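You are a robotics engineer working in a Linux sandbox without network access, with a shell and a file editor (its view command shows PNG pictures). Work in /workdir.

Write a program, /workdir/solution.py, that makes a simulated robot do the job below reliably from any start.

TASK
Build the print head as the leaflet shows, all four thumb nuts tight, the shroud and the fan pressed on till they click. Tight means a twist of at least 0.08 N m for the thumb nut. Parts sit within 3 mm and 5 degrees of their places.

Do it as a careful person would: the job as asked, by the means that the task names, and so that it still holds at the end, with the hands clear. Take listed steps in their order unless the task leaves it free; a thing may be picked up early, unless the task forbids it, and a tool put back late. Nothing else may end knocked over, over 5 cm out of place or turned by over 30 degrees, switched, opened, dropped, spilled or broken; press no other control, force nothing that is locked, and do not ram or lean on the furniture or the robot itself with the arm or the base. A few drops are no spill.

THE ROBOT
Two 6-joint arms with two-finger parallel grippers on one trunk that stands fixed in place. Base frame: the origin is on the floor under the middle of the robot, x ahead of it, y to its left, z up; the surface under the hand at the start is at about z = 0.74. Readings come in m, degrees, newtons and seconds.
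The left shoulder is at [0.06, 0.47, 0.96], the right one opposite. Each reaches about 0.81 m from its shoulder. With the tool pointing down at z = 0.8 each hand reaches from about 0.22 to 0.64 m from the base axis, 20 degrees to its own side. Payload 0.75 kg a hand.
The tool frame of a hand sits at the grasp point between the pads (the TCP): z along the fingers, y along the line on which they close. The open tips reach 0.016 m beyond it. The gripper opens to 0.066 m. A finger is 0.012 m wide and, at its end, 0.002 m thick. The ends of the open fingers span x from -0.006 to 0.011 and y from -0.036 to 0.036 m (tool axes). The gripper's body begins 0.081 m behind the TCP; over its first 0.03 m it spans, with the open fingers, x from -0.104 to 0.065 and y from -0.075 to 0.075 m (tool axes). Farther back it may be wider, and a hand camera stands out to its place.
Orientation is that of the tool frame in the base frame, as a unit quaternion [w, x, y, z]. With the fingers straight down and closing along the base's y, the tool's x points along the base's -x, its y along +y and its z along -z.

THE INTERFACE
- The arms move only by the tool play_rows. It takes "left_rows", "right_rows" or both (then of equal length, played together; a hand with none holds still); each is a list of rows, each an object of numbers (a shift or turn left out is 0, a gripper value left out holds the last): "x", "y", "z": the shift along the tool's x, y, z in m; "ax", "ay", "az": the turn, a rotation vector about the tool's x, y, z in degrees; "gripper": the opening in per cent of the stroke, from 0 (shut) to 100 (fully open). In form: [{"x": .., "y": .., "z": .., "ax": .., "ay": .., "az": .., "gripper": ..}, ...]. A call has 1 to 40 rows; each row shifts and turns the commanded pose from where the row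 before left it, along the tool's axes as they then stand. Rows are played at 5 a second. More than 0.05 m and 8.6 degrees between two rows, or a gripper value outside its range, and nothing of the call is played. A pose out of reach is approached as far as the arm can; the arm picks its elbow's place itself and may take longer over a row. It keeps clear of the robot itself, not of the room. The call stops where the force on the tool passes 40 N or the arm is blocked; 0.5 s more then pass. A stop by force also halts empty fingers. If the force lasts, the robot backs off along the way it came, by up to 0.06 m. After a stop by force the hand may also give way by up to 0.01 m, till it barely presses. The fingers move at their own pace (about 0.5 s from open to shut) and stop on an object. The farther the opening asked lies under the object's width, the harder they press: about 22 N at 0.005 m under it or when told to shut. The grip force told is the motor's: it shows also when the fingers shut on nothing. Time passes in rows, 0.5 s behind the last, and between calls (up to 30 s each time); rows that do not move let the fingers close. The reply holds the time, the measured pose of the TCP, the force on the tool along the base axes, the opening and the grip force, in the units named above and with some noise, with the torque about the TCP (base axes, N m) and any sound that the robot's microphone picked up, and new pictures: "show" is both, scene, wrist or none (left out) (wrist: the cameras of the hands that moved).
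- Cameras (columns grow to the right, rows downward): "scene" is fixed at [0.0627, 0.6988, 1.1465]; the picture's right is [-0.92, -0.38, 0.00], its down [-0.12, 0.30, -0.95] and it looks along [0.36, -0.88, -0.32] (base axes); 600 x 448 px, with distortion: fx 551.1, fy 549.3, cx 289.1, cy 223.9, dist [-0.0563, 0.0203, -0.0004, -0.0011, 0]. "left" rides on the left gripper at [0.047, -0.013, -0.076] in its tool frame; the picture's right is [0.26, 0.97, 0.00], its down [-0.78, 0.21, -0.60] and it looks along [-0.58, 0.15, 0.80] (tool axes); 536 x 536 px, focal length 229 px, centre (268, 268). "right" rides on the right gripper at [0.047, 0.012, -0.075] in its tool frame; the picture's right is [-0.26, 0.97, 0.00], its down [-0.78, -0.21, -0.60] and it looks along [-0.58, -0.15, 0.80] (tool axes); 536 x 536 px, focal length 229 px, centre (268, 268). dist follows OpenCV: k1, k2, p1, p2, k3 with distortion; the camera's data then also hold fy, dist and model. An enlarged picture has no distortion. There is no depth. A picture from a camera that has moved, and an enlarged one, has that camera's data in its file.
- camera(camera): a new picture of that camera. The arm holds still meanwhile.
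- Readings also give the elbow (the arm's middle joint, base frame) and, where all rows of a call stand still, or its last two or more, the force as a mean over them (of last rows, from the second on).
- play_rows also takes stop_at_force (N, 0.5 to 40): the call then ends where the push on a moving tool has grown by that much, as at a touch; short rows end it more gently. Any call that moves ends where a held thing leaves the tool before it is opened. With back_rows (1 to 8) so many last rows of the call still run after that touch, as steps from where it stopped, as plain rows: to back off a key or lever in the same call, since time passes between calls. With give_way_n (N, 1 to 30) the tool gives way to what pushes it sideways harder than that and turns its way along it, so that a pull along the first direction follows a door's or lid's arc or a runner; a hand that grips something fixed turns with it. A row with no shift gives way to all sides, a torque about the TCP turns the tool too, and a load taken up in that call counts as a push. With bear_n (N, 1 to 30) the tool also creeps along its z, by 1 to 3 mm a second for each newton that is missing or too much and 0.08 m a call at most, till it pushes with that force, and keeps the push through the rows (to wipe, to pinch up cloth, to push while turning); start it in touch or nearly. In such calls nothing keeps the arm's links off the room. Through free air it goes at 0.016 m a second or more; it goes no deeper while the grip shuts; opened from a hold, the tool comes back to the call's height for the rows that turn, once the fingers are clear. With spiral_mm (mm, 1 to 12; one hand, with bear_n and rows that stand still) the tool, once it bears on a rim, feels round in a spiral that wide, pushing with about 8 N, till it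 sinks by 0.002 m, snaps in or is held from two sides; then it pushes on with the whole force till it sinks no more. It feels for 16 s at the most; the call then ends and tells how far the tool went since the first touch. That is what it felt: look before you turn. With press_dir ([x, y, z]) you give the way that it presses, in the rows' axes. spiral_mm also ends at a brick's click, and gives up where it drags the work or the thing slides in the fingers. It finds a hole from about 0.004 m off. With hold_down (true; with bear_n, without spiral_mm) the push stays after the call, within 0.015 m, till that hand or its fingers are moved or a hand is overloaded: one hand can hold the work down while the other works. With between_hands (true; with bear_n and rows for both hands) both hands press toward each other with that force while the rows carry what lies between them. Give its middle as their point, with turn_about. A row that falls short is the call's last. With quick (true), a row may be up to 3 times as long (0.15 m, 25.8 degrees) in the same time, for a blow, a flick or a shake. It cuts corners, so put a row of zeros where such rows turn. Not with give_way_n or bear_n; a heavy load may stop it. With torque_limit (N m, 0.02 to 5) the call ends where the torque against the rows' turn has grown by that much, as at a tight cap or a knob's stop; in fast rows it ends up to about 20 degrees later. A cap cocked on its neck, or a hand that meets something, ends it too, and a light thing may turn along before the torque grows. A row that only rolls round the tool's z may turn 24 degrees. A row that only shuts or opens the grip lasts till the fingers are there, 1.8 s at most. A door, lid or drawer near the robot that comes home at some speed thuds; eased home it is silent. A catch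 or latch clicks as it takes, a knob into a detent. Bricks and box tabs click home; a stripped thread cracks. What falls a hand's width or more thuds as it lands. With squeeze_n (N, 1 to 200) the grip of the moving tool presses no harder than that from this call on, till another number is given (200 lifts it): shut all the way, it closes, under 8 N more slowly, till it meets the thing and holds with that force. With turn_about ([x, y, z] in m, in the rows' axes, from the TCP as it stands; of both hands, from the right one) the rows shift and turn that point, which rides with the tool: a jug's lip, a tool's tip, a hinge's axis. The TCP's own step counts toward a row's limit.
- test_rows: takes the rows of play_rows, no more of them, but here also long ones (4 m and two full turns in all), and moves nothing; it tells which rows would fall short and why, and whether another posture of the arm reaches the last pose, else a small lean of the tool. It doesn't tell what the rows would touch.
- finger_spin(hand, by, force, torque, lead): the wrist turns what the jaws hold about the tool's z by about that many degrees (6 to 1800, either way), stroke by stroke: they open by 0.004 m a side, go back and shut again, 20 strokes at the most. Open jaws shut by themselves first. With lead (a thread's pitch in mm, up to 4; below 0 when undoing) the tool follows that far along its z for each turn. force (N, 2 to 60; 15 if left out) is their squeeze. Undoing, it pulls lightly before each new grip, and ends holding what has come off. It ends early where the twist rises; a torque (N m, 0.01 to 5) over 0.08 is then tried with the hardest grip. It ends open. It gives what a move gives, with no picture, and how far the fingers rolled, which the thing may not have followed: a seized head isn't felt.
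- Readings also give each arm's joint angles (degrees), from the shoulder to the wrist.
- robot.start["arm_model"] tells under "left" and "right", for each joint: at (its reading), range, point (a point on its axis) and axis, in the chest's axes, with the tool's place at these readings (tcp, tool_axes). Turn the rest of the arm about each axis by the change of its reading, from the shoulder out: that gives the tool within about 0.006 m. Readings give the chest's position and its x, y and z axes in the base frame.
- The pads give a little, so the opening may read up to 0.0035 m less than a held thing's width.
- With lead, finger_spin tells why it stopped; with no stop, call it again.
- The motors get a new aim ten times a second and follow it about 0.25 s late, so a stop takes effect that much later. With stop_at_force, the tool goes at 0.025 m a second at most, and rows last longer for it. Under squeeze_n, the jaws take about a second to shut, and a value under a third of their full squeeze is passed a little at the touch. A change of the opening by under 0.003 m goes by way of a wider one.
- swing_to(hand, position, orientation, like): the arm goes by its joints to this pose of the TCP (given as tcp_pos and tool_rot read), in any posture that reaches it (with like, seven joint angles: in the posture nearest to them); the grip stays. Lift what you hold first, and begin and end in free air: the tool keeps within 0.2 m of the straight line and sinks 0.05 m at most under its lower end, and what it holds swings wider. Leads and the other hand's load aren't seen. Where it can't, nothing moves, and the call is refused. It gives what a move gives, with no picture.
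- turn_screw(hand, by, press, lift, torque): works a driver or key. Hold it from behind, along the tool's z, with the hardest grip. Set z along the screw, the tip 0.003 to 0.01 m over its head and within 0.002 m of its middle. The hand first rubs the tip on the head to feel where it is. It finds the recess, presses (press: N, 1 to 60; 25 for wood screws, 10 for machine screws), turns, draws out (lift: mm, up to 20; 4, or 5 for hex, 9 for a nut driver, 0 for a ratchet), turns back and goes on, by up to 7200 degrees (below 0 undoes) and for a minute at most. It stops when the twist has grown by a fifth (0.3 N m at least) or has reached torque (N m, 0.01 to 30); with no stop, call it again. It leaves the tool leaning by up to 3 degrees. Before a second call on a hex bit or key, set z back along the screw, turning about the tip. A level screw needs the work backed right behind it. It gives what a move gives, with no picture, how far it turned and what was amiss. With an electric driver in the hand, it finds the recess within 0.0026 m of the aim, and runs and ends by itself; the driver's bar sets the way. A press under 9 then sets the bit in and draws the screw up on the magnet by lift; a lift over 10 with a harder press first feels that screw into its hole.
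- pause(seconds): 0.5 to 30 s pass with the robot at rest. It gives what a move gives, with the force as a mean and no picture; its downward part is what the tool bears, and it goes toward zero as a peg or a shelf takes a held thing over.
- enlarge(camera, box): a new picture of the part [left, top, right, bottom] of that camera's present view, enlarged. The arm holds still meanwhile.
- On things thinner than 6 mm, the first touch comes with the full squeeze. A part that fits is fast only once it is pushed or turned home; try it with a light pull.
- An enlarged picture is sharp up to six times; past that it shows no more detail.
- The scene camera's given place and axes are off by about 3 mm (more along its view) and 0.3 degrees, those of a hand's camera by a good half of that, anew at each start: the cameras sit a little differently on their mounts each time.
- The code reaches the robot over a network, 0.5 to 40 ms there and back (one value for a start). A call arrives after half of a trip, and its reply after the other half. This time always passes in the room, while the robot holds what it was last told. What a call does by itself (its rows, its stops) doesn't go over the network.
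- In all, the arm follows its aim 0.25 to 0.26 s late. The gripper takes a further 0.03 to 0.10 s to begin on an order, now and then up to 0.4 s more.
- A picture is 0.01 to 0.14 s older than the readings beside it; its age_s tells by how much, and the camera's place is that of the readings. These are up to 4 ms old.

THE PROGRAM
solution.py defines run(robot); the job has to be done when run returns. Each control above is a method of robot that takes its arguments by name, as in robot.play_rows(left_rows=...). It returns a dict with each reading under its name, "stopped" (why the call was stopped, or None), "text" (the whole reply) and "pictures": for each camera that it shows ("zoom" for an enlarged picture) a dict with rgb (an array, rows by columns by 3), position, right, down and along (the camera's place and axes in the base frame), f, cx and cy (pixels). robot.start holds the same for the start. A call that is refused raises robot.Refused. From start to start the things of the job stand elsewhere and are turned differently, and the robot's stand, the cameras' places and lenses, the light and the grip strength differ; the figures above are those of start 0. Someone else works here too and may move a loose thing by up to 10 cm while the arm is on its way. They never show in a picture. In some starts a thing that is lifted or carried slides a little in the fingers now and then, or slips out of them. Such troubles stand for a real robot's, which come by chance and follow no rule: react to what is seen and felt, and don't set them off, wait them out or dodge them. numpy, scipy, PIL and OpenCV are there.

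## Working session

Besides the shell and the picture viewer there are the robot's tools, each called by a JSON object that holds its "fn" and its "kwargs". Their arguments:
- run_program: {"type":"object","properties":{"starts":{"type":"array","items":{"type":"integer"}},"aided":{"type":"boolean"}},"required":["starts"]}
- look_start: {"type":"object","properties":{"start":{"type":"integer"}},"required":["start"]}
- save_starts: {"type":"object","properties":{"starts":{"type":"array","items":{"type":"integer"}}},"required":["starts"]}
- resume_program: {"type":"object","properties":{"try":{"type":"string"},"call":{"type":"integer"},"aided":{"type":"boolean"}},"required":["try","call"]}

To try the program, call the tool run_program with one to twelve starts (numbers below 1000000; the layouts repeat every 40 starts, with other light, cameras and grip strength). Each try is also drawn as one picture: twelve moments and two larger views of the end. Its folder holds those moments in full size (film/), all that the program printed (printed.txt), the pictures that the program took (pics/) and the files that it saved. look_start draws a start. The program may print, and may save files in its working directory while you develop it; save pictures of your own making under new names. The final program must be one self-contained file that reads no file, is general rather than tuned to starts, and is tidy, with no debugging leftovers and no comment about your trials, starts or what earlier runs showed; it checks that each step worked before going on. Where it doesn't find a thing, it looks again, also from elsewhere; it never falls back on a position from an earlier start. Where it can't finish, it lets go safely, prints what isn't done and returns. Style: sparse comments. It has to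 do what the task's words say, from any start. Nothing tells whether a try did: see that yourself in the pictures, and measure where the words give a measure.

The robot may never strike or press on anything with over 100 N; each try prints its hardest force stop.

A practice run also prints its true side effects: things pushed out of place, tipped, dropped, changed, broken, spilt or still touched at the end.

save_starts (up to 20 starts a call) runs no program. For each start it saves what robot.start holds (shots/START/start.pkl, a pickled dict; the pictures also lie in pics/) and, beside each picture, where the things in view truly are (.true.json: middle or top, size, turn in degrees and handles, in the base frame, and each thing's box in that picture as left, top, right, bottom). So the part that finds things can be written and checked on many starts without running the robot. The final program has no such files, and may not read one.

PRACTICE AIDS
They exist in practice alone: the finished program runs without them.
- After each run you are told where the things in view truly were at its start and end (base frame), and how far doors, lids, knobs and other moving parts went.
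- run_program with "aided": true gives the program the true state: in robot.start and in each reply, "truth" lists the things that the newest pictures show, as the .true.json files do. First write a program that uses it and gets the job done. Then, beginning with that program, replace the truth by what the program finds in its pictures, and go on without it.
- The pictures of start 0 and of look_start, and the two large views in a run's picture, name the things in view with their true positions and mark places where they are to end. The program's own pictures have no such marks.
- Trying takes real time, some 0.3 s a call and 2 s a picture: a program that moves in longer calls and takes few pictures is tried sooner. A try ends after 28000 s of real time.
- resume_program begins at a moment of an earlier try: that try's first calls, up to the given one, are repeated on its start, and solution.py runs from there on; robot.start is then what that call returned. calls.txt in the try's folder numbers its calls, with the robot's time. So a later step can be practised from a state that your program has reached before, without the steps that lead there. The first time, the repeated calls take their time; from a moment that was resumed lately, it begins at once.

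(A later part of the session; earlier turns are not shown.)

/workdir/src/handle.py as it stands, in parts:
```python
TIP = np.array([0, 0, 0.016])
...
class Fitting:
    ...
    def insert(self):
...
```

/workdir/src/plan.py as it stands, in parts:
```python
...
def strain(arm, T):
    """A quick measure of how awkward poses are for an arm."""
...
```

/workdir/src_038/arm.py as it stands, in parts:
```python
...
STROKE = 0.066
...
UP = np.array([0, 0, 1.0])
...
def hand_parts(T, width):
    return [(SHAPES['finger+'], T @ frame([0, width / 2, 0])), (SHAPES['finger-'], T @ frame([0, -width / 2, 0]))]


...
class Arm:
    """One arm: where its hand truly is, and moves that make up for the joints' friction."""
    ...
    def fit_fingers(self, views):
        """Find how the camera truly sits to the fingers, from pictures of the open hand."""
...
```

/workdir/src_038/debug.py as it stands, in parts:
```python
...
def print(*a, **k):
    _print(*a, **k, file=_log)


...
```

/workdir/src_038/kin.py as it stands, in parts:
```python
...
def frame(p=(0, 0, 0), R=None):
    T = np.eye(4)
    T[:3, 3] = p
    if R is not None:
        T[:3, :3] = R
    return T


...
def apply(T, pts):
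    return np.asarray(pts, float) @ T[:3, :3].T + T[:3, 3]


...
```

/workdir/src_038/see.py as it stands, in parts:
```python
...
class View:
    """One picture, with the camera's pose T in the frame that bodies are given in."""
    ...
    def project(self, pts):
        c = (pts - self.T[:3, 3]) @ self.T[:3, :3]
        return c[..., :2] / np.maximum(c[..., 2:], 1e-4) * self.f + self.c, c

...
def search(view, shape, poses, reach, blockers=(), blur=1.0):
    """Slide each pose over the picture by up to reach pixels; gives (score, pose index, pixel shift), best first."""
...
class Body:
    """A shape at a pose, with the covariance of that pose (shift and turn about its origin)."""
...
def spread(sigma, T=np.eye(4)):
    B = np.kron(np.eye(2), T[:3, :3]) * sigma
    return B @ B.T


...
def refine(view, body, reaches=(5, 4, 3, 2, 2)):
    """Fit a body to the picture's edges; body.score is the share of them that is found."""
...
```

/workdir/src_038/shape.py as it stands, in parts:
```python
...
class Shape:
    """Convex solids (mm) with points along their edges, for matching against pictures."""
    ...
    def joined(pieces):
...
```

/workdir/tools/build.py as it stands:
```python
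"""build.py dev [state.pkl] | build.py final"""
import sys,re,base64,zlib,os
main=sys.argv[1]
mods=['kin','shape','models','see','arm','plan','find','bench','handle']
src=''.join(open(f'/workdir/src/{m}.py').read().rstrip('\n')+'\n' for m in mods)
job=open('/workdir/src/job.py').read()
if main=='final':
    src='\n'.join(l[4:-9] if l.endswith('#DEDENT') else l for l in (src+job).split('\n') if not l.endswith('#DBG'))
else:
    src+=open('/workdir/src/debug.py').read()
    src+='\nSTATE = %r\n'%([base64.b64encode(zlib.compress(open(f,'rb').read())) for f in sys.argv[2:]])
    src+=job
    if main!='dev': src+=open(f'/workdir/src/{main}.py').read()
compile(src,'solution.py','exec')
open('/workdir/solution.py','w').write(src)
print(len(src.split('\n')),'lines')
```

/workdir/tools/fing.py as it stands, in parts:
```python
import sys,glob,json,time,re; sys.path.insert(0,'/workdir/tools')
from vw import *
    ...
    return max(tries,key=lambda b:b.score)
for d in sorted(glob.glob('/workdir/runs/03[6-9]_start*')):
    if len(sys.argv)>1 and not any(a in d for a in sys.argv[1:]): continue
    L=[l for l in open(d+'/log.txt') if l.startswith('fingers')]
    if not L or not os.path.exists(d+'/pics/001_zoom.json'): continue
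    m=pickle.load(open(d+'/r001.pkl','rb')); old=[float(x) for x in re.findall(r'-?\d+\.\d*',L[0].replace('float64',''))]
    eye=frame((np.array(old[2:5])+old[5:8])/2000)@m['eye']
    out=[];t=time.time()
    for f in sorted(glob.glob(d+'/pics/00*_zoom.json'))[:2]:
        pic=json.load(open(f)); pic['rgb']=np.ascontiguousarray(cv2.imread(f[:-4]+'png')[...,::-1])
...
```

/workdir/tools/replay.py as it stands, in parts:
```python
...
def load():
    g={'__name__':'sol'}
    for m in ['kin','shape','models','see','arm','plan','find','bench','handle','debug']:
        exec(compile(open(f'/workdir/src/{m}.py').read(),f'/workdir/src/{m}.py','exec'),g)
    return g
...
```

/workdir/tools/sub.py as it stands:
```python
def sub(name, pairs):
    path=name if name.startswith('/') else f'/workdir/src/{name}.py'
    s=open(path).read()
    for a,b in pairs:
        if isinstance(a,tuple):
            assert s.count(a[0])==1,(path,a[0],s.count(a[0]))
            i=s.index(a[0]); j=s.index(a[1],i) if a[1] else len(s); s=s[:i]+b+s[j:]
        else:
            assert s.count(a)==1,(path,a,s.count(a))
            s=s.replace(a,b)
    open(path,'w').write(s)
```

```bash
cd /workdir; cat src/plan.py src/job.py
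```

```text
PAD = np.array([0.0035, 0, 0.012])
TIPS = np.array([(x, 0, 0.016) for x in (-0.0013, 0.0085)])
PASS = {'plate': 0.42, 'mount': 0.45, 'hotend': 0.35, 'shroud': 0.45, 'fan': 0.45, 'wheel': 0.5, 'nut': 0.5, 'round': 0.45, 'hex': 0.45}
ROUND = ('round', 'wheel', 'nut')
ANY = range(0, 360, 15)
# Nearer to the robot than this, an upright hand can't turn all the way round.
NEAREST = 0.265
# Where the fingers may close on each kind: place (mm), headings (degrees), width and height of the tips (mm).
GRIPS = {
    'round': [((0, 0), ANY, 12, 1.5)],
    'hex': [((0, 0), range(0, 360, 60), 12, 1.5)],
    'wheel': [((0, 0), ANY, 24, 2)],
    'nut': [((0, 0), ANY, 19.4, 3.5)],
    'mount': [((0, 4), (90, 270), 29.8, 10)],
    'hotend': [((0, 2), (90, 270), 22, 12)],
    'shroud': [((0, 0), range(0, 360, 90), 46, 19)],
    'fan': [((0, 0), range(0, 360, 90), 40, 2)],
    'plate': [(at, ANY, 5, DECK + 8) for at in POSTS],
}
# More of them, good enough to bring a far part nearer.
ROUGH_GRIPS = {
    'hex': [((0, 0), [a for a in ANY if a % 60], 12.6, 1.5)],
    'fan': [((0, 0), range(45, 360, 90), 54, 2.5)],
    'mount': [((x, y), (0, 180), 20, 2.5) for x in (-35, 35) for y in (-30, 30)],
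}
TURNS = {'round': ANY, 'hex': ANY, 'wheel': ANY, 'nut': ANY, 'mount': [0], 'hotend': [0], 'shroud': [0, 180], 'fan': range(0, 360, 90)}
STEEPEST = {'round': 20, 'hex': 20, 'wheel': 20, 'nut': 0, 'mount': 20, 'hotend': 20, 'shroud': 10, 'fan': 10}


class Grasp:
    """The hand's pose T on a part; with a sideways lean it comes at the pose onto, and the part rolls into line."""

    def __init__(self, kind, at, yaw, width, height, tilt, lean=0, rough=False):
        R = rot([0, 0, np.radians(yaw)]) @ rot([0, -np.radians(tilt), 0]) @ DOWN
        pad = R @ (PAD - [0.003 * (kind == 'nut' and not tilt), 0, 0])
        self.T = frame([at[0] / 1000 - pad[0], at[1] / 1000 - pad[1], height / 1000 - (TIPS @ R[2]).min()], R)
        pivot = frame(apply(self.T, PAD) * [1, 1, 0] + UP * height / 1000)
        self.onto = pivot @ frame(R=rot(np.cross(R[:, 1], UP) * np.radians(lean))) @ inv(pivot) @ self.T
        self.width, self.tilt, self.lean = width / 1000, tilt, lean
        self.opening = min(self.width + 0.018, STROKE)
        self.cost = (tilt / 15) ** 2 + 0.3 * (tilt != 0) + abs(lean) / 3 + 3 * rough


def grasps(kind, steepest, higher=0):
    tilts = [t for t in (0, 10, -10, 20, -20, 30, -30, 38, 44, 48) if abs(t) <= steepest]
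    rough = ROUGH_GRIPS.get(kind, []) if steepest > 20 else []
    leans = (0, 12, -12, 24, -24) if kind == 'hotend' and steepest > 20 else (0,)
    return [Grasp(kind, at, yaw, width, height + higher, tilt, lean, (at, yaws, width, height) in rough)
            for at, yaws, width, height in GRIPS[kind] + rough for yaw in yaws for tilt in tilts for lean in leans]


def handle_of(bench):
    """The kind and height (mm) of the topmost piece in the plate's middle by which it can be slid, if any."""
    found = [(kind, T[2, 3] * 1000) for shape, T in bench.pieces for kind in ('mount', 'hotend', 'shroud') if shape is SHAPES[kind]]
    return found[-1] if found else None


def grasps_on(bench, part, steepest):
    if part is not bench.plate or len(bench.pieces) == 1:
        return grasps(part.kind, steepest)
    kind, height = handle_of(bench) or ('plate', max(T[2, 3] for _, T in bench.pieces) * 1000 - DECK + 3)
    return grasps(kind, min(steepest, 20 if handle_of(bench) else 50), height)


def strain(arm, T):
    """A quick measure of how awkward poses are for an arm."""
    out = T[..., :3, 3] - T[..., :3, 2] * arm.chain.hand - arm.shoulder - arm.model()[1]
    length = np.linalg.norm(out, axis=-1)
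    spare = arm.chain.stretch - length
    x, y = -T[..., 0, 0], -T[..., 1, 0]
    roll = np.arctan2(out[..., 0] * y - out[..., 1] * x, out[..., 0] * x + out[..., 1] * y)
    return np.where((spare > 0.006) & (length > 0.27) & (body_gap(T) > 0), 0.04 / np.maximum(spare, 0.006) + 9 * (spare < 0.012) + 0.12 * roll ** 2, np.inf)


def workable(bench, arm, T, width, part, cache):
    """The added cost of a pose once reach and neighbours are checked; infinite where it won't do."""
    key = (arm.side, round(width, 4), *np.round(T[:3] + 1e-7, 4).ravel())
    if key not in cache:
        cache[key] = np.inf
        for margin, cost in ((0.006, 0), (0.0015, 9)):
            low, high = (arm.solve(shifted(T, UP * z), margin) for z in (0, 0.045))
            if low is not None and high is not None:
                room = bench.room(shifted(T, UP * 0.003), width, part)
                # With the wrist nearly straight, the forearm has to roll far.
                rolling = 2 * max(low[3] ** 2, high[3] ** 2) + 3 * abs(low[3] - high[3]) + 3 * (low[4] * high[4] < 0)
                if room > 0.002:
                    cache[key] = cost + rolling + 0.012 / room - 1
                break
    return cache[key]


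def plan_move(bench, part, seats, steepest, cache, worth=None, limit=np.inf):
    """The best (cost, arm, grasp, seat) that takes a part to one of the seats; worth adds a cost by the hand's poses there."""
    options, source, choices = [], part.T, grasps_on(bench, part, steepest)
    for arm in bench.arms:
        for grasp in choices:
            hand = source @ grasp.onto
            failed = sum(side == arm.side and np.trace(R.T @ hand[:3, :3]) > 2.7 for side, R in part.missed)
            first = grasp.cost + strain(arm, hand) + 0.15 * arm.parked + 4 * failed
            if first < limit:
                ends = seats @ grasp.T
                costs = first + strain(arm, ends) + (worth(ends) if worth else 0)
                order = np.argsort(costs)[:np.sum(costs < limit)]
                options += [(costs[i], arm, grasp, seats[i]) for i in np.r_[order[:12], order[12::len(order) // 20 + 1]]]
    best = None
    for cost, arm, grasp, seat in sorted(options, key=lambda o: o[0]):
        if cost >= limit:
            break
        cost += workable(bench, arm, source @ grasp.onto, grasp.opening, part, cache)
        if cost < limit:
            cost += workable(bench, arm, seat @ grasp.T, grasp.width + 0.008, part, cache)
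        if cost < limit and min(clearance(shape, F, part.shape, np.eye(4)) for shape, F in
                                hand_parts(grasp.onto, grasp.opening) + [(SHAPES['palm'], grasp.onto)]) > 0.002:
            limit, best = cost, (cost, arm, grasp, seat)
    return best


def upright(arm, points, height):
    """The strain of a hand that points straight down over these places."""
    poses = np.tile(np.eye(4), (len(points), 1, 1))
    out = points[:, :2] - arm.shoulder[:2]
    poses[:, :2, 0], poses[:, 2, 2] = -out, -1
    poses[:, :2, 3], poses[:, 2, 3] = points[:, :2], TABLE + height
    return strain(arm, poses)


def outline(part, T):
    return cv2.convexHull(apply(T, part.shape.corners)[:, :2].astype(np.float32))[:, 0]


def apart(hull, points):
    """How far points lie outside a convex outline, at the least."""
    side = np.roll(hull, -1, 0) - hull
    normal = side[:, ::-1] * [1, -1] / (np.linalg.norm(side, axis=1)[:, None] + 1e-12)
    return (points @ normal.T - (normal * hull).sum(1)).max(1)


def between(a, b):
    return min(apart(a, b).min(), apart(b, a).min())


def reaching(bench, place):
    """The arms that can work upright at a place with ease."""
    at = place[None, :3, 3]
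    return [arm for arm in bench.arms if at[0, 0] > NEAREST - 0.005 and upright(arm, at, at[0, 2] - TABLE + 0.06)[0] < 2.5]


def plate_places(bench):
    """Places for the plate where the hands reach its posts well, each with the parts in its way; best first."""
    plate, places = bench.plate, []
    others, here = [(p, outline(p, p.T)) for p in bench.lying(plate)], outline(plate, plate.T)
    poses = [frame([x, y, TABLE]) @ turned(heading(plate.T) + a) for x in np.arange(0.28, 0.47, 0.01)
             for y in np.arange(-0.2, 0.201, 0.0125) for a in np.radians([0, -22, 22])]
    for T in [plate.T] + poses:
        points = apply(T, np.c_[np.vstack([POSTS, [0, 0]]), np.zeros(5)] / 1000)
        costs = np.array([upright(arm, points, 0.09) for arm in bench.arms])
        cost = costs.min(0).sum() + 0.5 * np.minimum(costs.max(0), 3).sum() + 1.5 * (not np.allclose(T, plate.T))
        hull = outline(plate, T)
        cost += 60 * max(NEAREST + 0.05 - points[:, 0].min(), 0)
        if cost < np.inf and points[:, 0].min() > NEAREST and bench.table.holds(hull, 0.012):
            gaps = [(p, between(hull, edge)) for p, edge in others]
            blocking = [p for p, d in gaps if d < 0.014]
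            if handle_of(bench):
                cost += 10 * np.linalg.norm(T[:2, 3] - plate.T[:2, 3])
                hull = cv2.convexHull(np.vstack([hull, here]))[:, 0]
                blocking = [p for p, edge in others if p in blocking or between(hull, edge) < min(0.014, between(here, edge) - 0.002)]
            cost += sum(0.7 + 20 * p.shape.radius for p in blocking) + sum(0.3 for _, d in gaps if 0.014 <= d < 0.03)
            places.append((cost, T, hull, blocking))
    return sorted(places, key=lambda o: o[0])


def free_places(bench, part, arms, keep_free=None):
    """Poses on the table, clear of the rest, where one of these arms reaches a part well, and the cost of each."""
    points = np.array([(x, y, TABLE) for x in np.arange(NEAREST, 0.6, 0.0125) for y in np.arange(-0.36, 0.361, 0.0125)])
    span = np.linalg.norm(part.shape.corners[:, :2], axis=1).max()
    hulls = [outline(p, p.T) for p in bench.lying(part)] + ([] if keep_free is None else [keep_free])
    free = np.min([apart(hull, points[:, :2]) for hull in hulls] + [bench.table.margin(points) + 0.006], axis=0) - span
    costs = np.min([upright(arm, points, 0.06) for arm in arms], axis=0) * 3 + 2 * np.linalg.norm(points - part.T[:3, 3], axis=1)
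    cramped = np.min([np.linalg.norm((points - arm.shoulder)[:, :2], axis=1) for arm in bench.arms], axis=0) < 0.3
    costs = np.where((free > 0.016) & ~cramped, costs + 0.03 / np.clip(free, 0.01, 0.04), np.inf)
    turns = np.array([turned(heading(part.T) + a) for a in np.radians(range(0, 360, 20))])
    keep = np.flatnonzero(costs < np.inf)
    return np.array([frame(points[i]) @ turns for i in keep]).reshape(-1, 4, 4), np.repeat(costs[keep], len(turns))


def plan_relay(bench, parts, arms, keep_free=None):
    """The best (part, plan) that lays one of these parts where one of these arms reaches it well, or None."""
    best = None
    for part in parts:
        seats, costs = free_places(bench, part, arms, keep_free)
        plan = plan_move(bench, part, seats, 50, {}, lambda _: costs, best[1][0] if best else np.inf)
        best = (part, plan) if plan else best
    return best


def plan_clearing(bench, parts):
    """The best (part, plan) that takes away something that keeps the hands from these parts, or None."""
    everything, bench.parts = bench.parts, parts + [bench.plate]
    move = plan_relay(bench, parts, bench.arms)
    bench.parts = everything
    others = [p for p in bench.lying(bench.plate) if p not in parts]
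    if move:
        part, (_, _, grasp, _) = move
        hand = hand_parts(part.T @ grasp.onto, grasp.opening) + [(SHAPES['palm'], part.T @ grasp.onto)]
        points = np.vstack([apply(T, shape.pts) for shape, T in hand])
        low = cv2.convexHull(points[points[:, 2] < TABLE + 0.045, :2].astype(np.float32))[:, 0]
        blocking = [p for p in others if min(clearance(shape, T, p.shape, p.T) for shape, T in hand) < 0.005]
        move = plan_relay(bench, blocking, bench.arms, low)
    beside = [p for p in bench.lying(bench.plate) if any(p is not o and between(outline(p, p.T), outline(o, o.T)) < 0.012 for o in parts)]
    return move or plan_relay(bench, beside, bench.arms)


# Hand poses for the first look round: place, height, heading and tilt.
SURVEY = [(0.29, 0.17, 0.24, -0.2, 0), (0.42, 0.24, 0.22, -0.05, 0), (0.5, 0.2, 0.2, -0.15, 0.25),
          (0.4, 0.05, 0.15, -1.7, 0), (0.42, 0.27, 0.17, 2.0, 0)]
# The leaflet's steps: kind, seat above the deck and how far above it the part first meets the work (mm).
STEPS = ([(kind, (*at, 0), POST_TOP - DECK) for kind, at in zip(('round', 'round', 'hex', 'hex'), POSTS)]
         + [('wheel', (*at, 9.3), 26) for at in POSTS] + [('mount', (0, 0, 19.3), 16)] + [('nut', (*at, 27.5), 7.5) for at in POSTS]
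         + [('hotend', (0, 3, 27.3), 12), ('shroud', (0, 0, 27.3), 10), ('fan', (0, 0, 53.3), 5)])


class Unfinished(Exception):
    pass


def survey(bench):
    """Find the parts and the free table, and learn from the pictures how each arm errs."""
    fingers = np.array([(x, k * y, z) for k in (-1, 1) for x, y, z in ((0, 0.04, 0.016), (0.02, 0.05, -0.02))])
    for arm in bench.arms:
        views, closeups = [], [arm.picture(arm.box_around(fingers))]
        for x, y, z, yaw, tilt in SURVEY:
            bench.travel(arm, frame([x, y * arm.sign, TABLE + z], rot([0, 0, yaw * arm.sign]) @ rot([0, -tilt, 0]) @ DOWN))
            if not views:
                arm.fit_fingers(closeups + [arm.picture(arm.box_around(fingers))])
            views.append((bench.scan(arm), arm.q))
        for view, q in views:
            view.T = arm.pose(q) @ arm.eye
            bench.table.see(view, arm.blockers(arm.pose(q), 0.002))
    gather(bench, bench.plate.T[:2, 3])
    if bench.plate not in bench.parts:
        raise Unfinished('the plate was not found')
    for part in bench.lying():
        bench.table.cover(outline(part, part.T))


def look_out(bench, point, distance, roll):
    """Bring a hand's camera over a place on the table; gives that arm, or None."""
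    for tilt in (0, 0.25, 0.5, 0.75):
        for arm in sorted(bench.arms, key=lambda a: (a.parked, -a.sign * point[1])):
            out = point - arm.shoulder[:2]
            R = rot([0, 0, np.arctan2(out[1], out[0])]) @ rot([0, -tilt, 0]) @ rot([0, 0, roll]) @ DOWN
            goal = frame([*point, TABLE] - R[:, 2] * distance, R)
            if arm.solve(goal, 0.01) is not None:
                bench.travel(arm, goal)
                return arm


def gather(bench, near):
    """Look from ever more places, and ever less choosily, till every loose part is known."""
    doubted = []
    for least, distance, roll in ((0.5, 0.2, 0), (0.42, 0.17, 0.9), (0.35, 0.15, -0.9)):
        places = [near] + sorted((np.array([x, y]) for x in (0.28, 0.43, 0.58) for y in (-0.33, -0.11, 0.11, 0.33)),
                                 key=lambda p: np.linalg.norm(p - near))
        while places and bench.missing():
            print('  gather', bench.missing())  #DBG
            unsure = [p for p in bench.lying() if not p.sure and doubted.count(p) < 2]
            doubted += unsure[:1]
            arm = look_out(bench, unsure[0].T[:2, 3], 0.12, roll) if unsure else look_out(bench, places.pop(0), distance, roll)
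            if arm:
                bench.scan(arm, least)


def recover(bench):
    """Lift the hands, find whatever is missing and lay down what they still hold."""
    bench.parts = [p for p in bench.parts if p.grip is None or any(arm.held is p for arm in bench.arms)]
    if all(arm.held is not bench.plate for arm in bench.arms):
        bench.plate.grip = None
    arm = min(bench.arms, key=lambda a: a.pose()[2, 3])
    near = arm.pose()[:2, 3]
    arm.move(shifted(arm.pose(), UP * 0.04))
    arm = look_out(bench, near, 0.15, 0)
    if arm:
        bench.scan(arm, 0.5)
    gather(bench, near)
    if bench.plate not in bench.parts:
        raise Unfinished('the plate was not found again')
    for arm in bench.arms:
        if arm.held:
            put_away(bench, arm)


def make_room(bench, seat):
    """The plate wanders as it is worked on: find what it has shoved, and site it anew if need be."""
    plate = bench.plate
    hull = outline(plate, plate.T)
    shoved = [p for p in bench.lying(plate) if between(hull, outline(p, p.T)) < 0.003]
    if shoved:
        print('== shoved', [p.kind for p in shoved])  #DBG
        bench.parts = [p for p in bench.parts if p not in shoved]
        gather(bench, plate.T[:2, 3])
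        if plate not in bench.parts:
            raise Setback('the plate is not where it was')
    if shoved or not reaching(bench, plate.T @ seat) or not bench.table.holds(hull, 0.005):
        site_plate(bench, seat)


def screw_down(bench, nut, visits):
    """Whether the nut got tight; None if it isn't on its post."""
    if next(visits):
        make_room(bench, nut.seat)
        nut.come_back()
    return nut.tighten() if nut.spin() else None


def build(bench, kind, seat, lead):
    seat = frame((np.array(seat) + [0, 0, DECK]) / 1000)
    make_room(bench, seat)
    arm, seat = fetch(bench, kind, seat)
    work = (Nut if kind == 'nut' else Fitting)(bench, arm, seat, lead / 1000)
    if kind == 'nut':
        work.start()
        good = persist(bench, screw_down, work, itertools.count())
    else:
        good = work.fit()
    if good is None:
        bench.plate.shape = Shape.joined(bench.pieces)
        raise Setback('the nut is not on its post')
    if not good:
        bench.doubts.append('a nut may not be tight' if kind == 'nut' else 'the %s may not be home' % kind)
    work.done()


def press_shroud(bench):
    """The shroud may spring out as the fan goes on; it is then pressed home by its sides."""
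    plan = plan_move(bench, bench.plate, bench.plate.T[None], 10, {})
    if plan:
        _, arm, grasp, _ = plan
        take_hold(bench, arm, bench.plate, grasp)
        for force in (6, 14, 22):
            if bench.clicks < len(CLICKING):
                arm.bear(force)
        arm.lean(0)
        release(arm)
    if bench.clicks < len(CLICKING):
        bench.doubts.append('a catch may not have taken')


def persist(bench, action, *args):
    for attempt in range(8):
        try:
            if attempt:
                recover(bench)
            return action(bench, *args)
        except Setback as trouble:
            print('Trying again: %s.' % trouble)
    raise Unfinished('too many setbacks')


def run(robot):
    robot = dbg.robot = Spy(robot)  #DBG
    bench, steps = Bench(robot), list(STEPS)
    if STATE:  #DBG
        bench = dbg.restore(robot)  #DBG
        steps = steps[len(bench.pieces) - 1:]  #DBG
    try:
        if not STATE:  #DBG
            survey(bench)  #DEDENT
            dbg.save(bench, 'survey')  #DBG
        if len(bench.pieces) == 1:  #DBG
            persist(bench, site_plate)  #DEDENT
        while steps:
            dbg.save(bench, steps[0][0])  #DBG
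            persist(bench, build, *steps[0])
            steps.pop(0)
        if bench.clicks < len(CLICKING):
            persist(bench, press_shroud)
        print('All parts are on, but %s.' % ' and '.join(bench.doubts) if bench.doubts else 'The print head is built.')
    except (Unfinished, Setback, robot.Refused) as reason:
        print('Stopped: %s. Not fitted: %s.' % (reason, ', '.join(step[0] for step in steps) or 'nothing'))
    for arm in bench.arms:
        try:
            if arm.held:
                put_away(bench, arm)
        except Setback as trouble:
            print('While laying a part down, %s.' % trouble)
        bench.park(arm)
    print('END clock %.0f calls %d real %.0f' % (dbg.clock, robot.calls, time.time() - dbg.t0))  #DBG
```

```bash
cd /workdir; cat src/see.py src/models.py
```

```text
def woodiness(rgb):
    r, g, b = np.moveaxis(rgb.astype(np.float32) + 1, -1, 0)
    return (r > 60) & (r < 252) & (g / r > 0.66) & (g / r < 0.97) & (b / g > 0.5) & (b / g < 0.88)


class View:
    """One picture, with the camera's pose T in the frame that bodies are given in."""

    def __init__(self, pic, T, wood=None):
        self.rgb, self.T, self.maps = pic['rgb'], T, {}
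        self.f, self.c = pic['f'], np.array([pic['cx'], pic['cy']]) - 0.5
        self.size = np.array(self.rgb.shape[1::-1])
        small = self.rgb[::4, ::4]
        mask = woodiness(small)
        if wood is None:
            wood = np.median(small[mask], axis=0) if mask.sum() > 200 else np.array([170.0, 140, 100])
        level = np.median(small[mask][:, 1]) if mask.sum() > 500 else wood[1]
        self.wood = wood * level / wood[1]
        self.norm = cv2.GaussianBlur(self.rgb.astype(np.float32), (0, 0), 0.7) / self.wood.astype(np.float32)
        self.feature = cv2.transform(self.norm, np.float32([[0.25, 0.3, 0.15], [1.3, -1.3, 0], [0, 0.8, -0.8]]))

    def project(self, pts):
        c = (pts - self.T[:3, 3]) @ self.T[:3, :3]
        return c[..., :2] / np.maximum(c[..., 2:], 1e-4) * self.f + self.c, c

    def ray(self, uv):
        uv = np.asarray(uv, float)
        return np.concatenate([(uv - self.c) / self.f, np.ones(uv.shape[:-1] + (1,))], -1) @ self.T[:3, :3].T

    def on_plane(self, uv, z):
        d = self.ray(uv)
        return self.T[:3, 3] + d * (z - self.T[2, 3]) / d[..., 2:]

    def steep(self, pts):
        d = self.T[:3, 3] - pts
        return np.linalg.norm(d, axis=-1) < 1.8 * d[..., 2]

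    def sample(self, image, uv):
        uv = uv.astype(np.float32)
        return cv2.remap(image, uv[..., 0], uv[..., 1], cv2.INTER_LINEAR, borderMode=cv2.BORDER_REPLICATE)

    def open_to(self, pts, blockers, border=3):
        uv, c = self.project(pts)
        ok = (c[:, 2] > 0.02) & (uv > border).all(1) & (uv < self.size - 1 - border).all(1)
        for shape, T, margin in blockers:
            if ok.any():
                Ti = inv(T)
                ok[ok] = ~shape.hides(apply(Ti, self.T[:3, 3]), apply(Ti, pts[ok]), margin)
        return ok

    def edges(self, shape, T, blockers=(), limit=400):
        """The edge points of a shape that show in this picture, with their weights."""
        eye = apply(inv(T), self.T[:3, 3])
        look = eye - shape.pts
        f1, f2 = (look * shape.n1).sum(1) > 0, (look * shape.n2).sum(1) > 0
        weight = shape.weight * np.where(f1 != f2, 1, shape.sharp * f1)
        idx = np.flatnonzero(weight > 0)
        idx = idx[self.open_to(apply(T, shape.pts[idx]), [(shape, T, -0.00012), *blockers])]
        if len(idx) > limit:
            idx = idx[np.linspace(0, len(idx) - 1, limit).astype(int)]
        return idx, weight[idx]

    def normals(self, shape, T, idx):
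        pts = apply(T, shape.pts[idx])
        uv, c = self.project(pts)
        t = self.project(pts + shape.dirs[idx] @ T[:3, :3].T * 1e-4)[0] - uv
        t /= np.linalg.norm(t, axis=1)[:, None] + 1e-12
        return pts, uv, c, np.c_[-t[:, 1], t[:, 0]]

    def nearest_edge(self, uv, n, reach):
        """Offset along each normal to the likeliest edge, and its strength."""
        k = int(np.ceil(reach)) + 2
        d = np.arange(-k, k + 1)
        line = uv[:, None] + d[None, :, None] * n[:, None]
        side = (n[:, ::-1] * [1, -1])[:, None]
        a, b, c = (self.sample(self.feature, line + s * side) for s in (-1, 0, 1))
        mean = (a + b + c) / 3
        g = np.linalg.norm(mean[:, 2:] - mean[:, :-2], axis=2) / 2
        along = np.linalg.norm(c - a, axis=2)[:, 2:-2] / 2
        mid = g[:, 1:-1]
        peak = (mid >= g[:, :-2]) & (mid > g[:, 2:]) & (mid > along)
        score = peak * mid / (mid + 0.06) * np.exp(-(d[2:-2] / reach) ** 2)
        j, i = score.argmax(1), np.arange(len(uv))
        lo, top, hi = g[i, j], g[i, j + 1], g[i, j + 2]
        shift = np.clip(0.5 * (lo - hi) / np.minimum(lo - 2 * top + hi, -1e-9), -0.5, 0.5)
        return d[2:-2][j] + shift, top * peak[i, j]

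    def responses(self, blur):
        if blur in self.maps:
            return self.maps[blur]
        gx, gy = (cv2.Sobel(self.feature, cv2.CV_32F, *d, ksize=3) / 8 for d in ((1, 0), (0, 1)))
        xx, xy, yy = (gx * gx).sum(2), (gx * gy).sum(2), (gy * gy).sum(2)
        total = xx + yy
        strength = total / (total + 0.025 ** 2) / (total + 1e-9)
        maps = []
        for a in np.arange(8) * np.pi / 8:
            fit = np.maximum((xx - yy) * np.float32(np.cos(2 * a)) + 2 * xy * np.float32(np.sin(2 * a)), 0) * strength
            maps.append(cv2.GaussianBlur(fit, (0, 0), blur))
        self.maps[blur] = np.array(maps)
        return self.maps[blur]


def search(view, shape, poses, reach, blockers=(), blur=1.0):
    """Slide each pose over the picture by up to reach pixels; gives (score, pose index, pixel shift), best first."""
    maps = np.pad(view.responses(blur), ((0, 0), (reach, reach), (reach, reach)))
    found = []
    for k, T in enumerate(poses):
        idx, w = view.edges(shape, T, blockers, 140)
        if len(idx) < 10:
            continue
        _, uv, _, n = view.normals(shape, T, idx)
        bins = np.round(np.arctan2(n[:, 1], n[:, 0]) * 8 / np.pi).astype(int) % 8
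        total = np.zeros((2 * reach + 1,) * 2, np.float32)
        for (u, v), b, wi in zip(np.round(uv).astype(int), bins, w):
            total += np.float32(wi) * maps[b, v:v + 2 * reach + 1, u:u + 2 * reach + 1]
        _, best, _, at = cv2.minMaxLoc(total)
        found.append((best / w.sum(), k, np.array(at) - reach))
    return sorted(found, key=lambda f: -f[0])


class Body:
    """A shape at a pose, with the covariance of that pose (shift and turn about its origin)."""

    def __init__(self, shape, T, cov, blockers=()):
        self.shape, self.T, self.prior, self.blockers = shape, T.copy(), T.copy(), blockers
        self.root = np.linalg.cholesky(cov + 1e-12 * np.eye(6))
        self.score, self.count = 0.0, 0


def spread(sigma, T=np.eye(4)):
    B = np.kron(np.eye(2), T[:3, :3]) * sigma
    return B @ B.T


def edge_terms(view, shape, T, idx, weight, reach):
    """Residuals (px), their weights, and their slopes for a shift and a turn of the shape about its origin."""
    pts, uv, c, n = view.normals(shape, T, idx)
    offset, strength = view.nearest_edge(uv, n, reach)
    g = np.c_[n, -(n * c[:, :2]).sum(1) / c[:, 2]] * view.f / c[:, 2:] @ view.T[:3, :3].T
    w = weight * strength ** 2 / (strength ** 2 + 0.02 ** 2)
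    return offset, w, np.c_[g, np.cross(pts - T[:3, 3], g)]


def matched(view, residuals, weights):
    return float((weights * np.exp(-(residuals / (1 + view.f / 900)) ** 2)).sum())


def telling(view, shape, T, blockers):
    """The share that is found of those edges which the shape doesn't have after a half turn."""
    idx, weight = view.edges(shape, T, blockers)
    weight = weight * (cKDTree(shape.pts).query(shape.pts[idx] * [-1, -1, 1])[0] > 0.002)
    return matched(view, *edge_terms(view, shape, T, idx, weight, 2)[:2]) / weight.sum() if weight.any() else 0


def refine(view, body, reaches=(5, 4, 3, 2, 2)):
    """Fit a body to the picture's edges; body.score is the share of them that is found."""
    for step, reach in enumerate(reaches):
        if step in (0, 2):
            idx, weight = view.edges(body.shape, body.T, body.blockers)
        body.count = len(idx)
        if len(idx) < 8:
            body.score = 0.0
            return body
        r, w, slopes = edge_terms(view, body.shape, body.T, idx, weight, reach)
        J, pull = slopes @ body.root, np.linalg.solve(body.root, gap(body.prior, body.T))
        x = np.zeros(6)
        for scale in (reach, reach / 2, reach / 3):
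            robust = w / (1 + ((r - J @ x) / scale) ** 2) ** 2
            x = np.linalg.solve(J.T @ (J * robust[:, None]) + np.eye(6), J.T @ (robust * r) + pull)
        d = body.root @ x
        body.T = frame(body.T[:3, 3] + d[:3], rot(d[3:]) @ body.T[:3, :3])
        r = r - J @ x
    body.score = matched(view, r, w) / weight.sum()
    body.info, body.pull = slopes.T @ (slopes * robust[:, None]), slopes.T @ (robust * r)
    body.surprise = float((np.linalg.solve(body.root, gap(body.T, body.prior)) ** 2).sum())
    return body


def locate(view, shape, T, cov, blockers=(), turns=(0,)):
    """The best fit of a shape near the pose T."""
    centre = apply(T, shape.centre)
    uv, c = view.project(centre)
    sway = np.sqrt(np.linalg.eigvalsh(cov[:3, :3])[-1]) * view.f / max(c[2], 0.05)
    starts = [T]
    if sway > 1.2 or len(turns) > 1:
        poses = [T @ frame(R=rot([0, 0, a])) for a in turns]
        found = search(view, shape, poses, int(np.clip(3 * sway + 2, 4, 60)), blockers, 1 + view.f / 900)
        for _, k, shift in found[:3]:
            starts.append(frame(view.ray(uv + shift) * c[2] + view.T[:3, 3] - centre) @ poses[k])
    fits = []
    for start in starts:
        body = Body(shape, T, cov, blockers)
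        body.T = start
        fits.append(refine(view, body))
    return max(fits, key=lambda b: b.score and b.score - 0.003 * b.surprise)


POSTS = np.array([(-40, 30), (40, 30), (-40, -30), (40, -30)])
DECK, POST_TOP = 6, 41


def plate_shape():
    s = Shape(2.5)
    s.prism(rounded(-54, 54, -44, 44, 5.9), DECK - 1.8, DECK, inner=0.3)
    s.box(-16, 16, 34.3, 42.8, DECK, DECK + 8.9)
    for at in POSTS:
        s.lathe([(2.5, DECK), (2.5, POST_TOP - 1.5), (1.4, POST_TOP)], at, 12, inner=0)
        s.mark(circle(1.4, at, 8), POST_TOP, 0.4)
    s.colours = [('dark', [(x, y, DECK) for x in (-45, -20, 0, 20, 45) for y in (-35, -12, 12)]),
                 ('red', [(x, 39, DECK + 8.9) for x in (-10, 0, 10)])]
    return s


def round_shape():
    s = Shape(1.5)
    s.lathe([(5.5, 0), (6, 0.5), (6, 8.5)], inner=0)
    s.mark(circle(5.5), 9)
    s.mark(circle(3.3), 9, 0.8)
    s.mark(circle(2.8), 8.5, 0.4)
    s.colours = [('grey', [(*p, 9) for p in circle(4.4, sides=8)])]
    return s


def hex_shape():
    s = Shape(1.5)
    s.lathe([(6.79, 0), (6.79, 9)], sides=6)
    s.mark(circle(2.95), 9, 0.7)
    s.colours = [('brass', [(*p, 9) for p in circle(4.5, sides=8)])]
    return s


def wheel_shape():
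    s = Shape(2)
    s.lathe([(9.9, 0), (12, 1.9), (12, 8.1), (9.9, 10)], inner=0)
    s.mark(circle(8.05), 10)
    s.mark(circle(3.3), 10, 0.5)
    s.colours = [('dark', [(*p, 9.5) for p in circle(10.2, sides=8)]), ('grey', [(*p, 10) for p in circle(5.6, sides=8)])]
    return s


def nut_shape():
    s = Shape(2)
    s.lathe([(9.52, 0), (9.52, 10)], weight=0.6)
    s.mark(circle(4.21), 10, 1.5)
    s.colours = [('blue', [(*p, 10) for p in circle(7, sides=8)])]
    return s


def mount_shape():
    s = Shape(2.5)
    s.prism(rounded(-52, 52, 20, 40, 3), 4, 8, inner=0.4)
    s.prism(rounded(-52, 52, -40, -20, 3), 4, 8, inner=0.4)
    s.box(-23, 23, -22, 22, 4, 8, inner=0.4)
    for at in POSTS:
        s.lathe([(5, 0), (5, 4)], at, 8, weight=0)
        s.mark(circle(2.8, at, 16), 8)
    rail = [(11.3, 8), (14.9, 8), (11.3, 16.3), (14.9, 16.3), (12.3, 18), (13.9, 18)]
    for k in (-1, 1):
        s.solid([(k * x, y, z) for y in (-8, 19.2) for x, z in rail], weight=0.3, inner=0.5)
        s.solid([(k * x, y, z) for z, d in ((8, 0), (23.3, 0), (25.7, 1.2))
                 for x in (6.3 + d, 17) for y in (23.6 + d, 28.8 - d)], weight=0.4)
    s.box(-6.3, 6.3, 23.6, 28.8, 8, 13, weight=0)
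    s.colours = [('orange', [(x, y, 8) for x in (-48, -28, 0, 28, 48) for y in (-34, -25, 35)] + [(19, 0, 8), (-19, 0, 8)])]
    return s


def hotend_shape():
    s = Shape(2)
    s.box(-11, 11, -10.8, 15, 0, 22, inner=0.3, weight=0.6)
    s.solid([(x * (10 - 0.8 * (i != 0)), -20.75 + y * (6.25 - 0.8 * (i != 1)), 11 + z * (7.5 - 0.8 * (i != 2)))
             for x in (-1, 1) for y in (-1, 1) for z in (-1, 1) for i in range(3)], inner=0)
    for r0, r1, y0, y1, weight, inner in [(0.5, 2.6, -34, -31.2, 0.5, 0), (3.8, 3.8, -31.2, -27, 0.5, 0), (8, 8, 15, 20.2, 0.5, 0.3),
                                          (6, 6, 20.2, 26.2, 0.5, 0), (8, 8, 26.2, 30, 0.7, 0.3), (3.2, 3.2, 30, 34, 1, 0)]:
        s.lathe([(r0, y0), (r1, y1)], (0, 11), 16, 'y', weight=weight, inner=inner)
    s.colours = [('grey', [(x, y, 22) for x in (-6, 0, 6) for y in (-6, 2, 10)]),
                 ('red', [(x, y, 18.5) for x in (-6, 0, 6) for y in (-23, -19)])]
    return s


def shroud_shape():
    s = Shape(2.5)
    s.box(-23, 23, -23, 23, 23, 26, inner=0.5)
    s.mark(circle(14, sides=32), 26)
    for k in (-1, 1):
        s.box(k * 15, k * 20, -23, 23, 0, 23, inner=0.4)
        for j in (-1, 1):
            s.box(k * 20.6, k * 23, j * 12.3, j * 23, 26, 31, inner=0.3)
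            s.box(k * 12.3, k * 23, j * 20.6, j * 23, 26, 31, inner=0.3)
    s.colours = [('teal', [(*p, 26) for p in circle(18, sides=12)])]
    return s


def fan_shape():
    s = Shape(2.5)
    s.prism(rounded(-20, 20, -20, 20, 3), 0, 10, inner=0.4)
    s.mark(circle(9, sides=32), 10)
    s.mark(circle(18.4, sides=32), 10, 0.3)
    for k in (-1, 1):
        for j in (-1, 1):
            s.mark(circle(1.6, (16 * k, 16 * j), 10), 10, 0.3)
    s.colours = [('dark', [(*p, 10) for p in circle(16, sides=12)]), ('light', [(*p, 10) for p in circle(5, sides=6)])]
    return s


def finger_shape(k):
    s = Shape(2)
    tip = [(x, y, 16) for x in (-1.3, 8.5) for y in (0.2, 2.3)]
    root = [(21.4, 4.8, -40), (-19.7, 4.8, -40), (21.1, 22, -40), (-18, 22, -40)]
    s.solid([(x, k * y, z) for x, y, z in tip + root], inner=0)
    bow = [(21, -40), (29, -47), (31.5, -54), (30, -61), (24, -68), (21, -95), (-26, -95), (-26, -57), (-19, -40)]
    s.solid([(x, k * y, z) for x, z in bow for y in (4.5 - (z + 40) * 0.08, 25)], weight=0)
    return s


def palm_shape():
    s = Shape(8)
    s.box(-30, 30, -75, 75, -200, -81)
    s.box(25, 65, -28, 28, -111, -66)
    s.box(-112, -25, -28, 28, -165, -81)
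    return s


SHAPES = {name: s.done() for name, s in {
    'plate': plate_shape(), 'round': round_shape(), 'hex': hex_shape(),
    'wheel': wheel_shape(), 'nut': nut_shape(), 'mount': mount_shape(), 'hotend': hotend_shape(),
    'shroud': shroud_shape(), 'fan': fan_shape(), 'finger+': finger_shape(1), 'finger-': finger_shape(-1),
    'palm': palm_shape()}.items()}
```

```bash
cd /workdir; cp -r src src_039; cat > /tmp/p1.py <<'EOF'
import sys; sys.path.insert(0,'/workdir/tools')
from sub import sub
sub('arm',[(("        tips = Shape.joined([(shape, T) for shape, T in hand_parts(np.eye(4), STROKE)])","        best = max(b.score for b in fits)"),
'''        tips = Shape.joined(hand_parts(np.eye(4), STROKE))
        tips.weight = tips.weight * (tips.pts[:, 2] > -0.025)
        ray, middle, starts = TIP - self.eye[:3, 3], UP * 0.005, []

        def fit(view, T):
            body = Body(tips, np.eye(4), spread([0.003] * 3 + [0.001] * 3))
            body.T = T
            return refine(view, body)

        for view in views:
            view.T = self.eye
            for along in np.arange(-0.0075, 0.008, 0.0025):
                T = frame(ray / np.linalg.norm(ray) * along)
                uv, c = view.project(apply(T, middle))
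                for _, _, shift in search(view, tips, [T], int(0.1 * view.f), (), 1.5):
                    starts.append(fit(view, frame(view.ray(uv + shift) * c[2] + self.eye[:3, 3] - middle)).T)
        fits = max(([fit(view, T) for view in views] for T in starts), key=lambda bodies: sum(b.score for b in bodies))
'''),
("BULK = np.array","TIP = np.array([0, 0, 0.016])\nBULK = np.array")])
sub('handle',[("TIP = np.array([0, 0, 0.016])\n","")])
sub('bench',[("                if body.count >= 30 and body.score > least and body.colour > 0.6 and body.surprise < 25:",
"""                tinted = body.colour > (0.3 if body.score > least + 0.23 else 0.6)
                if body.count >= 30 and body.score > least and tinted and body.surprise < 25:""")])
sub('plan',[("            failed = sum(side == arm.side and np.trace(R.T @ hand[:3, :3]) > 2.7 for side, R in part.missed)\n            first = grasp.cost + strain(arm, hand) + 0.15 * arm.parked + 4 * failed",
"            failed = sum(4 if np.trace(R.T @ hand[:3, :3]) > 2.7 else 1.5 for side, R in part.missed if side == arm.side)\n            first = grasp.cost + strain(arm, hand) + 0.15 * arm.parked + failed")])
EOF
python3 /tmp/p1.py; python3 tools/build.py dev; head -30 tools/vw.py
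cat > tools/fing2.py <<'EOF'
import sys,glob,json,time,re; sys.path.insert(0,'/workdir/tools')
from vw import *
np.set_printoptions(precision=2,suppress=True,linewidth=200)
class A: side='left'
for d in sorted(glob.glob('/workdir/runs/03[6-9]_start*')):
    L=[l for l in open(d+'/log.txt') if l.startswith('fingers')]
    if not L or not os.path.exists(d+'/pics/001_zoom.json'): continue
    m=pickle.load(open(d+'/r001.pkl','rb')); old=[float(x) for x in re.findall(r'-?\d+\.\d*',L[0].replace('float64',''))]
    a=A(); a.eye=frame((np.array(old[2:5])+old[5:8])/2000)@m['eye']
    views=[];t=time.time()
    for f in sorted(glob.glob(d+'/pics/00*_zoom.json'))[:2]:
        pic=json.load(open(f)); pic['rgb']=np.ascontiguousarray(cv2.imread(f[:-4]+'png')[...,::-1])
        views.append(View(pic,a.eye,m['wood']))
    print(d[-11:],np.array(old),end=' ')
    Arm.fit_fingers(a,views)
EOF
python3 tools/fing2.py 2>&1 | sed 's/np.float64//g' | tail -50
```

```text
2286 lines
import pickle,cv2,numpy as np,os,builtins
os.makedirs('/tmp/vw',exist_ok=True); os.chdir('/tmp/vw')
g={'__name__':'sol'}; exec(compile(open('/workdir/solution.py').read(),'/workdir/solution.py','exec'),g)
globals().update({k:v for k,v in g.items() if k not in('print','__name__')})
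def view(run,n):
    d='/workdir/runs/'+run; m=pickle.load(open(f'{d}/r{n:03d}.pkl','rb'))
    v=View(dict(rgb=np.ascontiguousarray(cv2.imread(f'{d}/r{n:03d}.jpg')[...,::-1]),f=m['f'],cx=m['c'][0]+.5,cy=m['c'][1]+.5),m['T'],m['wood'])
    return v,m
def state(run,name): return loads(open(f'/workdir/runs/{run}/{name}','rb').read())
036_start19 [ 0.87  0.89  2.    1.4  -1.9   2.    1.4  -1.9 ] 036_start40 [ 0.86  0.93  0.3  -1.4  -0.3   0.2  -1.4  -0.2 ] 036_start42 [ 0.74  0.81 -4.8   0.5   2.2  -4.9   0.6   2.3 ] 036_start43 [ 0.73  0.79 -1.7   1.4   0.9  -1.7   1.4   1.  ] 036_start44 [0.89 0.94 1.3  1.   2.6  1.2  1.   2.6 ] 036_start45 [ 0.84  0.9  -1.9  -1.4   2.6  -1.9  -1.4   2.6 ] 036_start46 [ 0.87  0.84 -1.5   1.2   1.9  -1.5   1.2   1.9 ] 036_start47 [ 0.8   0.78 -0.2  -1.   -4.   -0.2  -1.   -4.  ] 036_start50 [0.88 0.89 0.9  0.7  0.1  0.9  0.7  0.  ] 036_start51 [ 0.73  0.82  1.4   0.2  -0.8   1.5   0.2  -0.6 ] 036_start56 [0.67 0.79 0.9  0.5  1.7  0.9  0.5  1.7 ] /036_start8 [ 0.87  0.94  0.3  -0.8   1.7   0.3  -0.8   1.6 ] 037_start41 [ 0.84  0.89 -1.   -0.1   2.8  -1.   -0.1   2.8 ] 037_start43 [ 0.73  0.79 -1.7   1.4   0.9  -1.8   1.4   1.  ] 037_start48 [ 0.91  0.96 -1.3  -0.5  -0.9  -1.3  -0.5  -0.9 ] 037_start49 [ 0.88  0.89  1.3  -0.1  -2.9   1.3  -0.   -2.8 ] 037_start52 [ 0.84  0.89 -1.1   0.6  -1.6  -1.1   0.6  -1.5 ] 037_start53 [ 0.92  0.91 -1.1  -1.9   0.3  -1.1  -1.9   0.3 ] 037_start54 [ 0.82  0.91  2.3  -0.5  -1.8   2.3  -0.5  -1.8 ] 037_start55 [ 0.72  0.7  -1.    0.5   1.1  -1.    0.4   1.1 ] 037_start56 [0.67 0.79 0.9  0.5  1.6  0.9  0.5  1.7 ] 037_start57 [ 0.83  0.95 -0.6   1.9  -0.2  -0.6   1.9  -0.2 ] 037_start58 [ 0.81  0.92 -0.5   0.5  -0.5  -0.5   0.5  -0.6 ] /037_start8 [ 0.87  0.96  0.3  -0.8   1.7   0.3  -0.8   1.6 ] 038_start20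 [ 0.89  0.9   3.2   0.6  -2.8   3.2   0.6  -3.  ] 038_start21 [ 0.89  0.89 -1.3   1.4   3.7  -1.3   1.4   3.7 ] 038_start22 [ 0.93  0.96  0.7   0.9  -1.6   0.7   0.9  -1.6 ] 038_start23 [ 0.94  0.91 -3.9  -0.4   2.3  -3.9  -0.4   2.3 ] 038_start24 [ 0.9   0.96 -2.2   1.4   1.2  -2.2   1.4   1.1 ] 038_start25 [ 0.82  0.88  1.1  -0.3   1.4   1.1  -0.3   1.4 ] 038_start26 [ 0.85  0.87 -0.4   0.8   0.7  -0.4   0.8   0.6 ] 038_start27 [ 0.88  0.86  0.3  -1.6  -0.6   0.2  -1.6  -0.7 ] 038_start28 [ 0.74  0.8   1.6   0.4  -0.1   1.6   0.4  -0.  ] 038_start29 [ 0.85  0.89 -1.5   1.5   1.7  -1.5   1.5   1.7 ] 038_start83 [ 0.88  0.85 -0.1  -0.1  -2.4  -0.2  -0.1  -2.3 ] 038_start98 [ 0.64  0.72 -2.1  -0.3   0.6  -2.1  -0.3   0.7 ] 039_start63 [ 0.91  0.89  0.9   1.1  -4.3   0.9   1.1  -4.3 ] 039_start64 [ 0.88  0.97 -0.6  -2.8   1.6  -0.6  -2.8   1.6 ] 039_start65 [ 0.84  0.88 -0.1  -0.5   2.1  -0.1  -0.4   2.2 ] 039_start67 [ 0.84  0.84 -2.2  -0.3   1.4  -2.2  -0.3   1.4 ] 039_start68 [ 0.91  0.95  1.4  -1.3  -4.6   1.4  -1.3  -4.6 ] 039_start85 [ 0.78  0.83 -0.3  -1.3  -3.3  -0.3  -1.3  -3.3 ] 039_start86 [ 0.5   0.47 -0.3   0.4  -5.4  -0.6   0.6  -4.9 ] 039_start87 [ 0.87  0.89  2.3   1.8  -0.8   2.3   1.8  -0.9 ] 039_start89 [ 0.9   0.91 -1.5   0.7   1.9  -1.5   0.7   1.9 ] 039_start90 [ 0.8   0.85  1.5  -2.   -1.2   1.5  -2.   -1.1 ] 039_start94 [ 0.83  0.93 -2.2  -0.8  -0.7  -2.2  -0.8  -0.7 ] 039_start95 [ 0.81  0.88 -0.5  -3.3   1.5  -0.5  -3.3   1.5 ] 
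```

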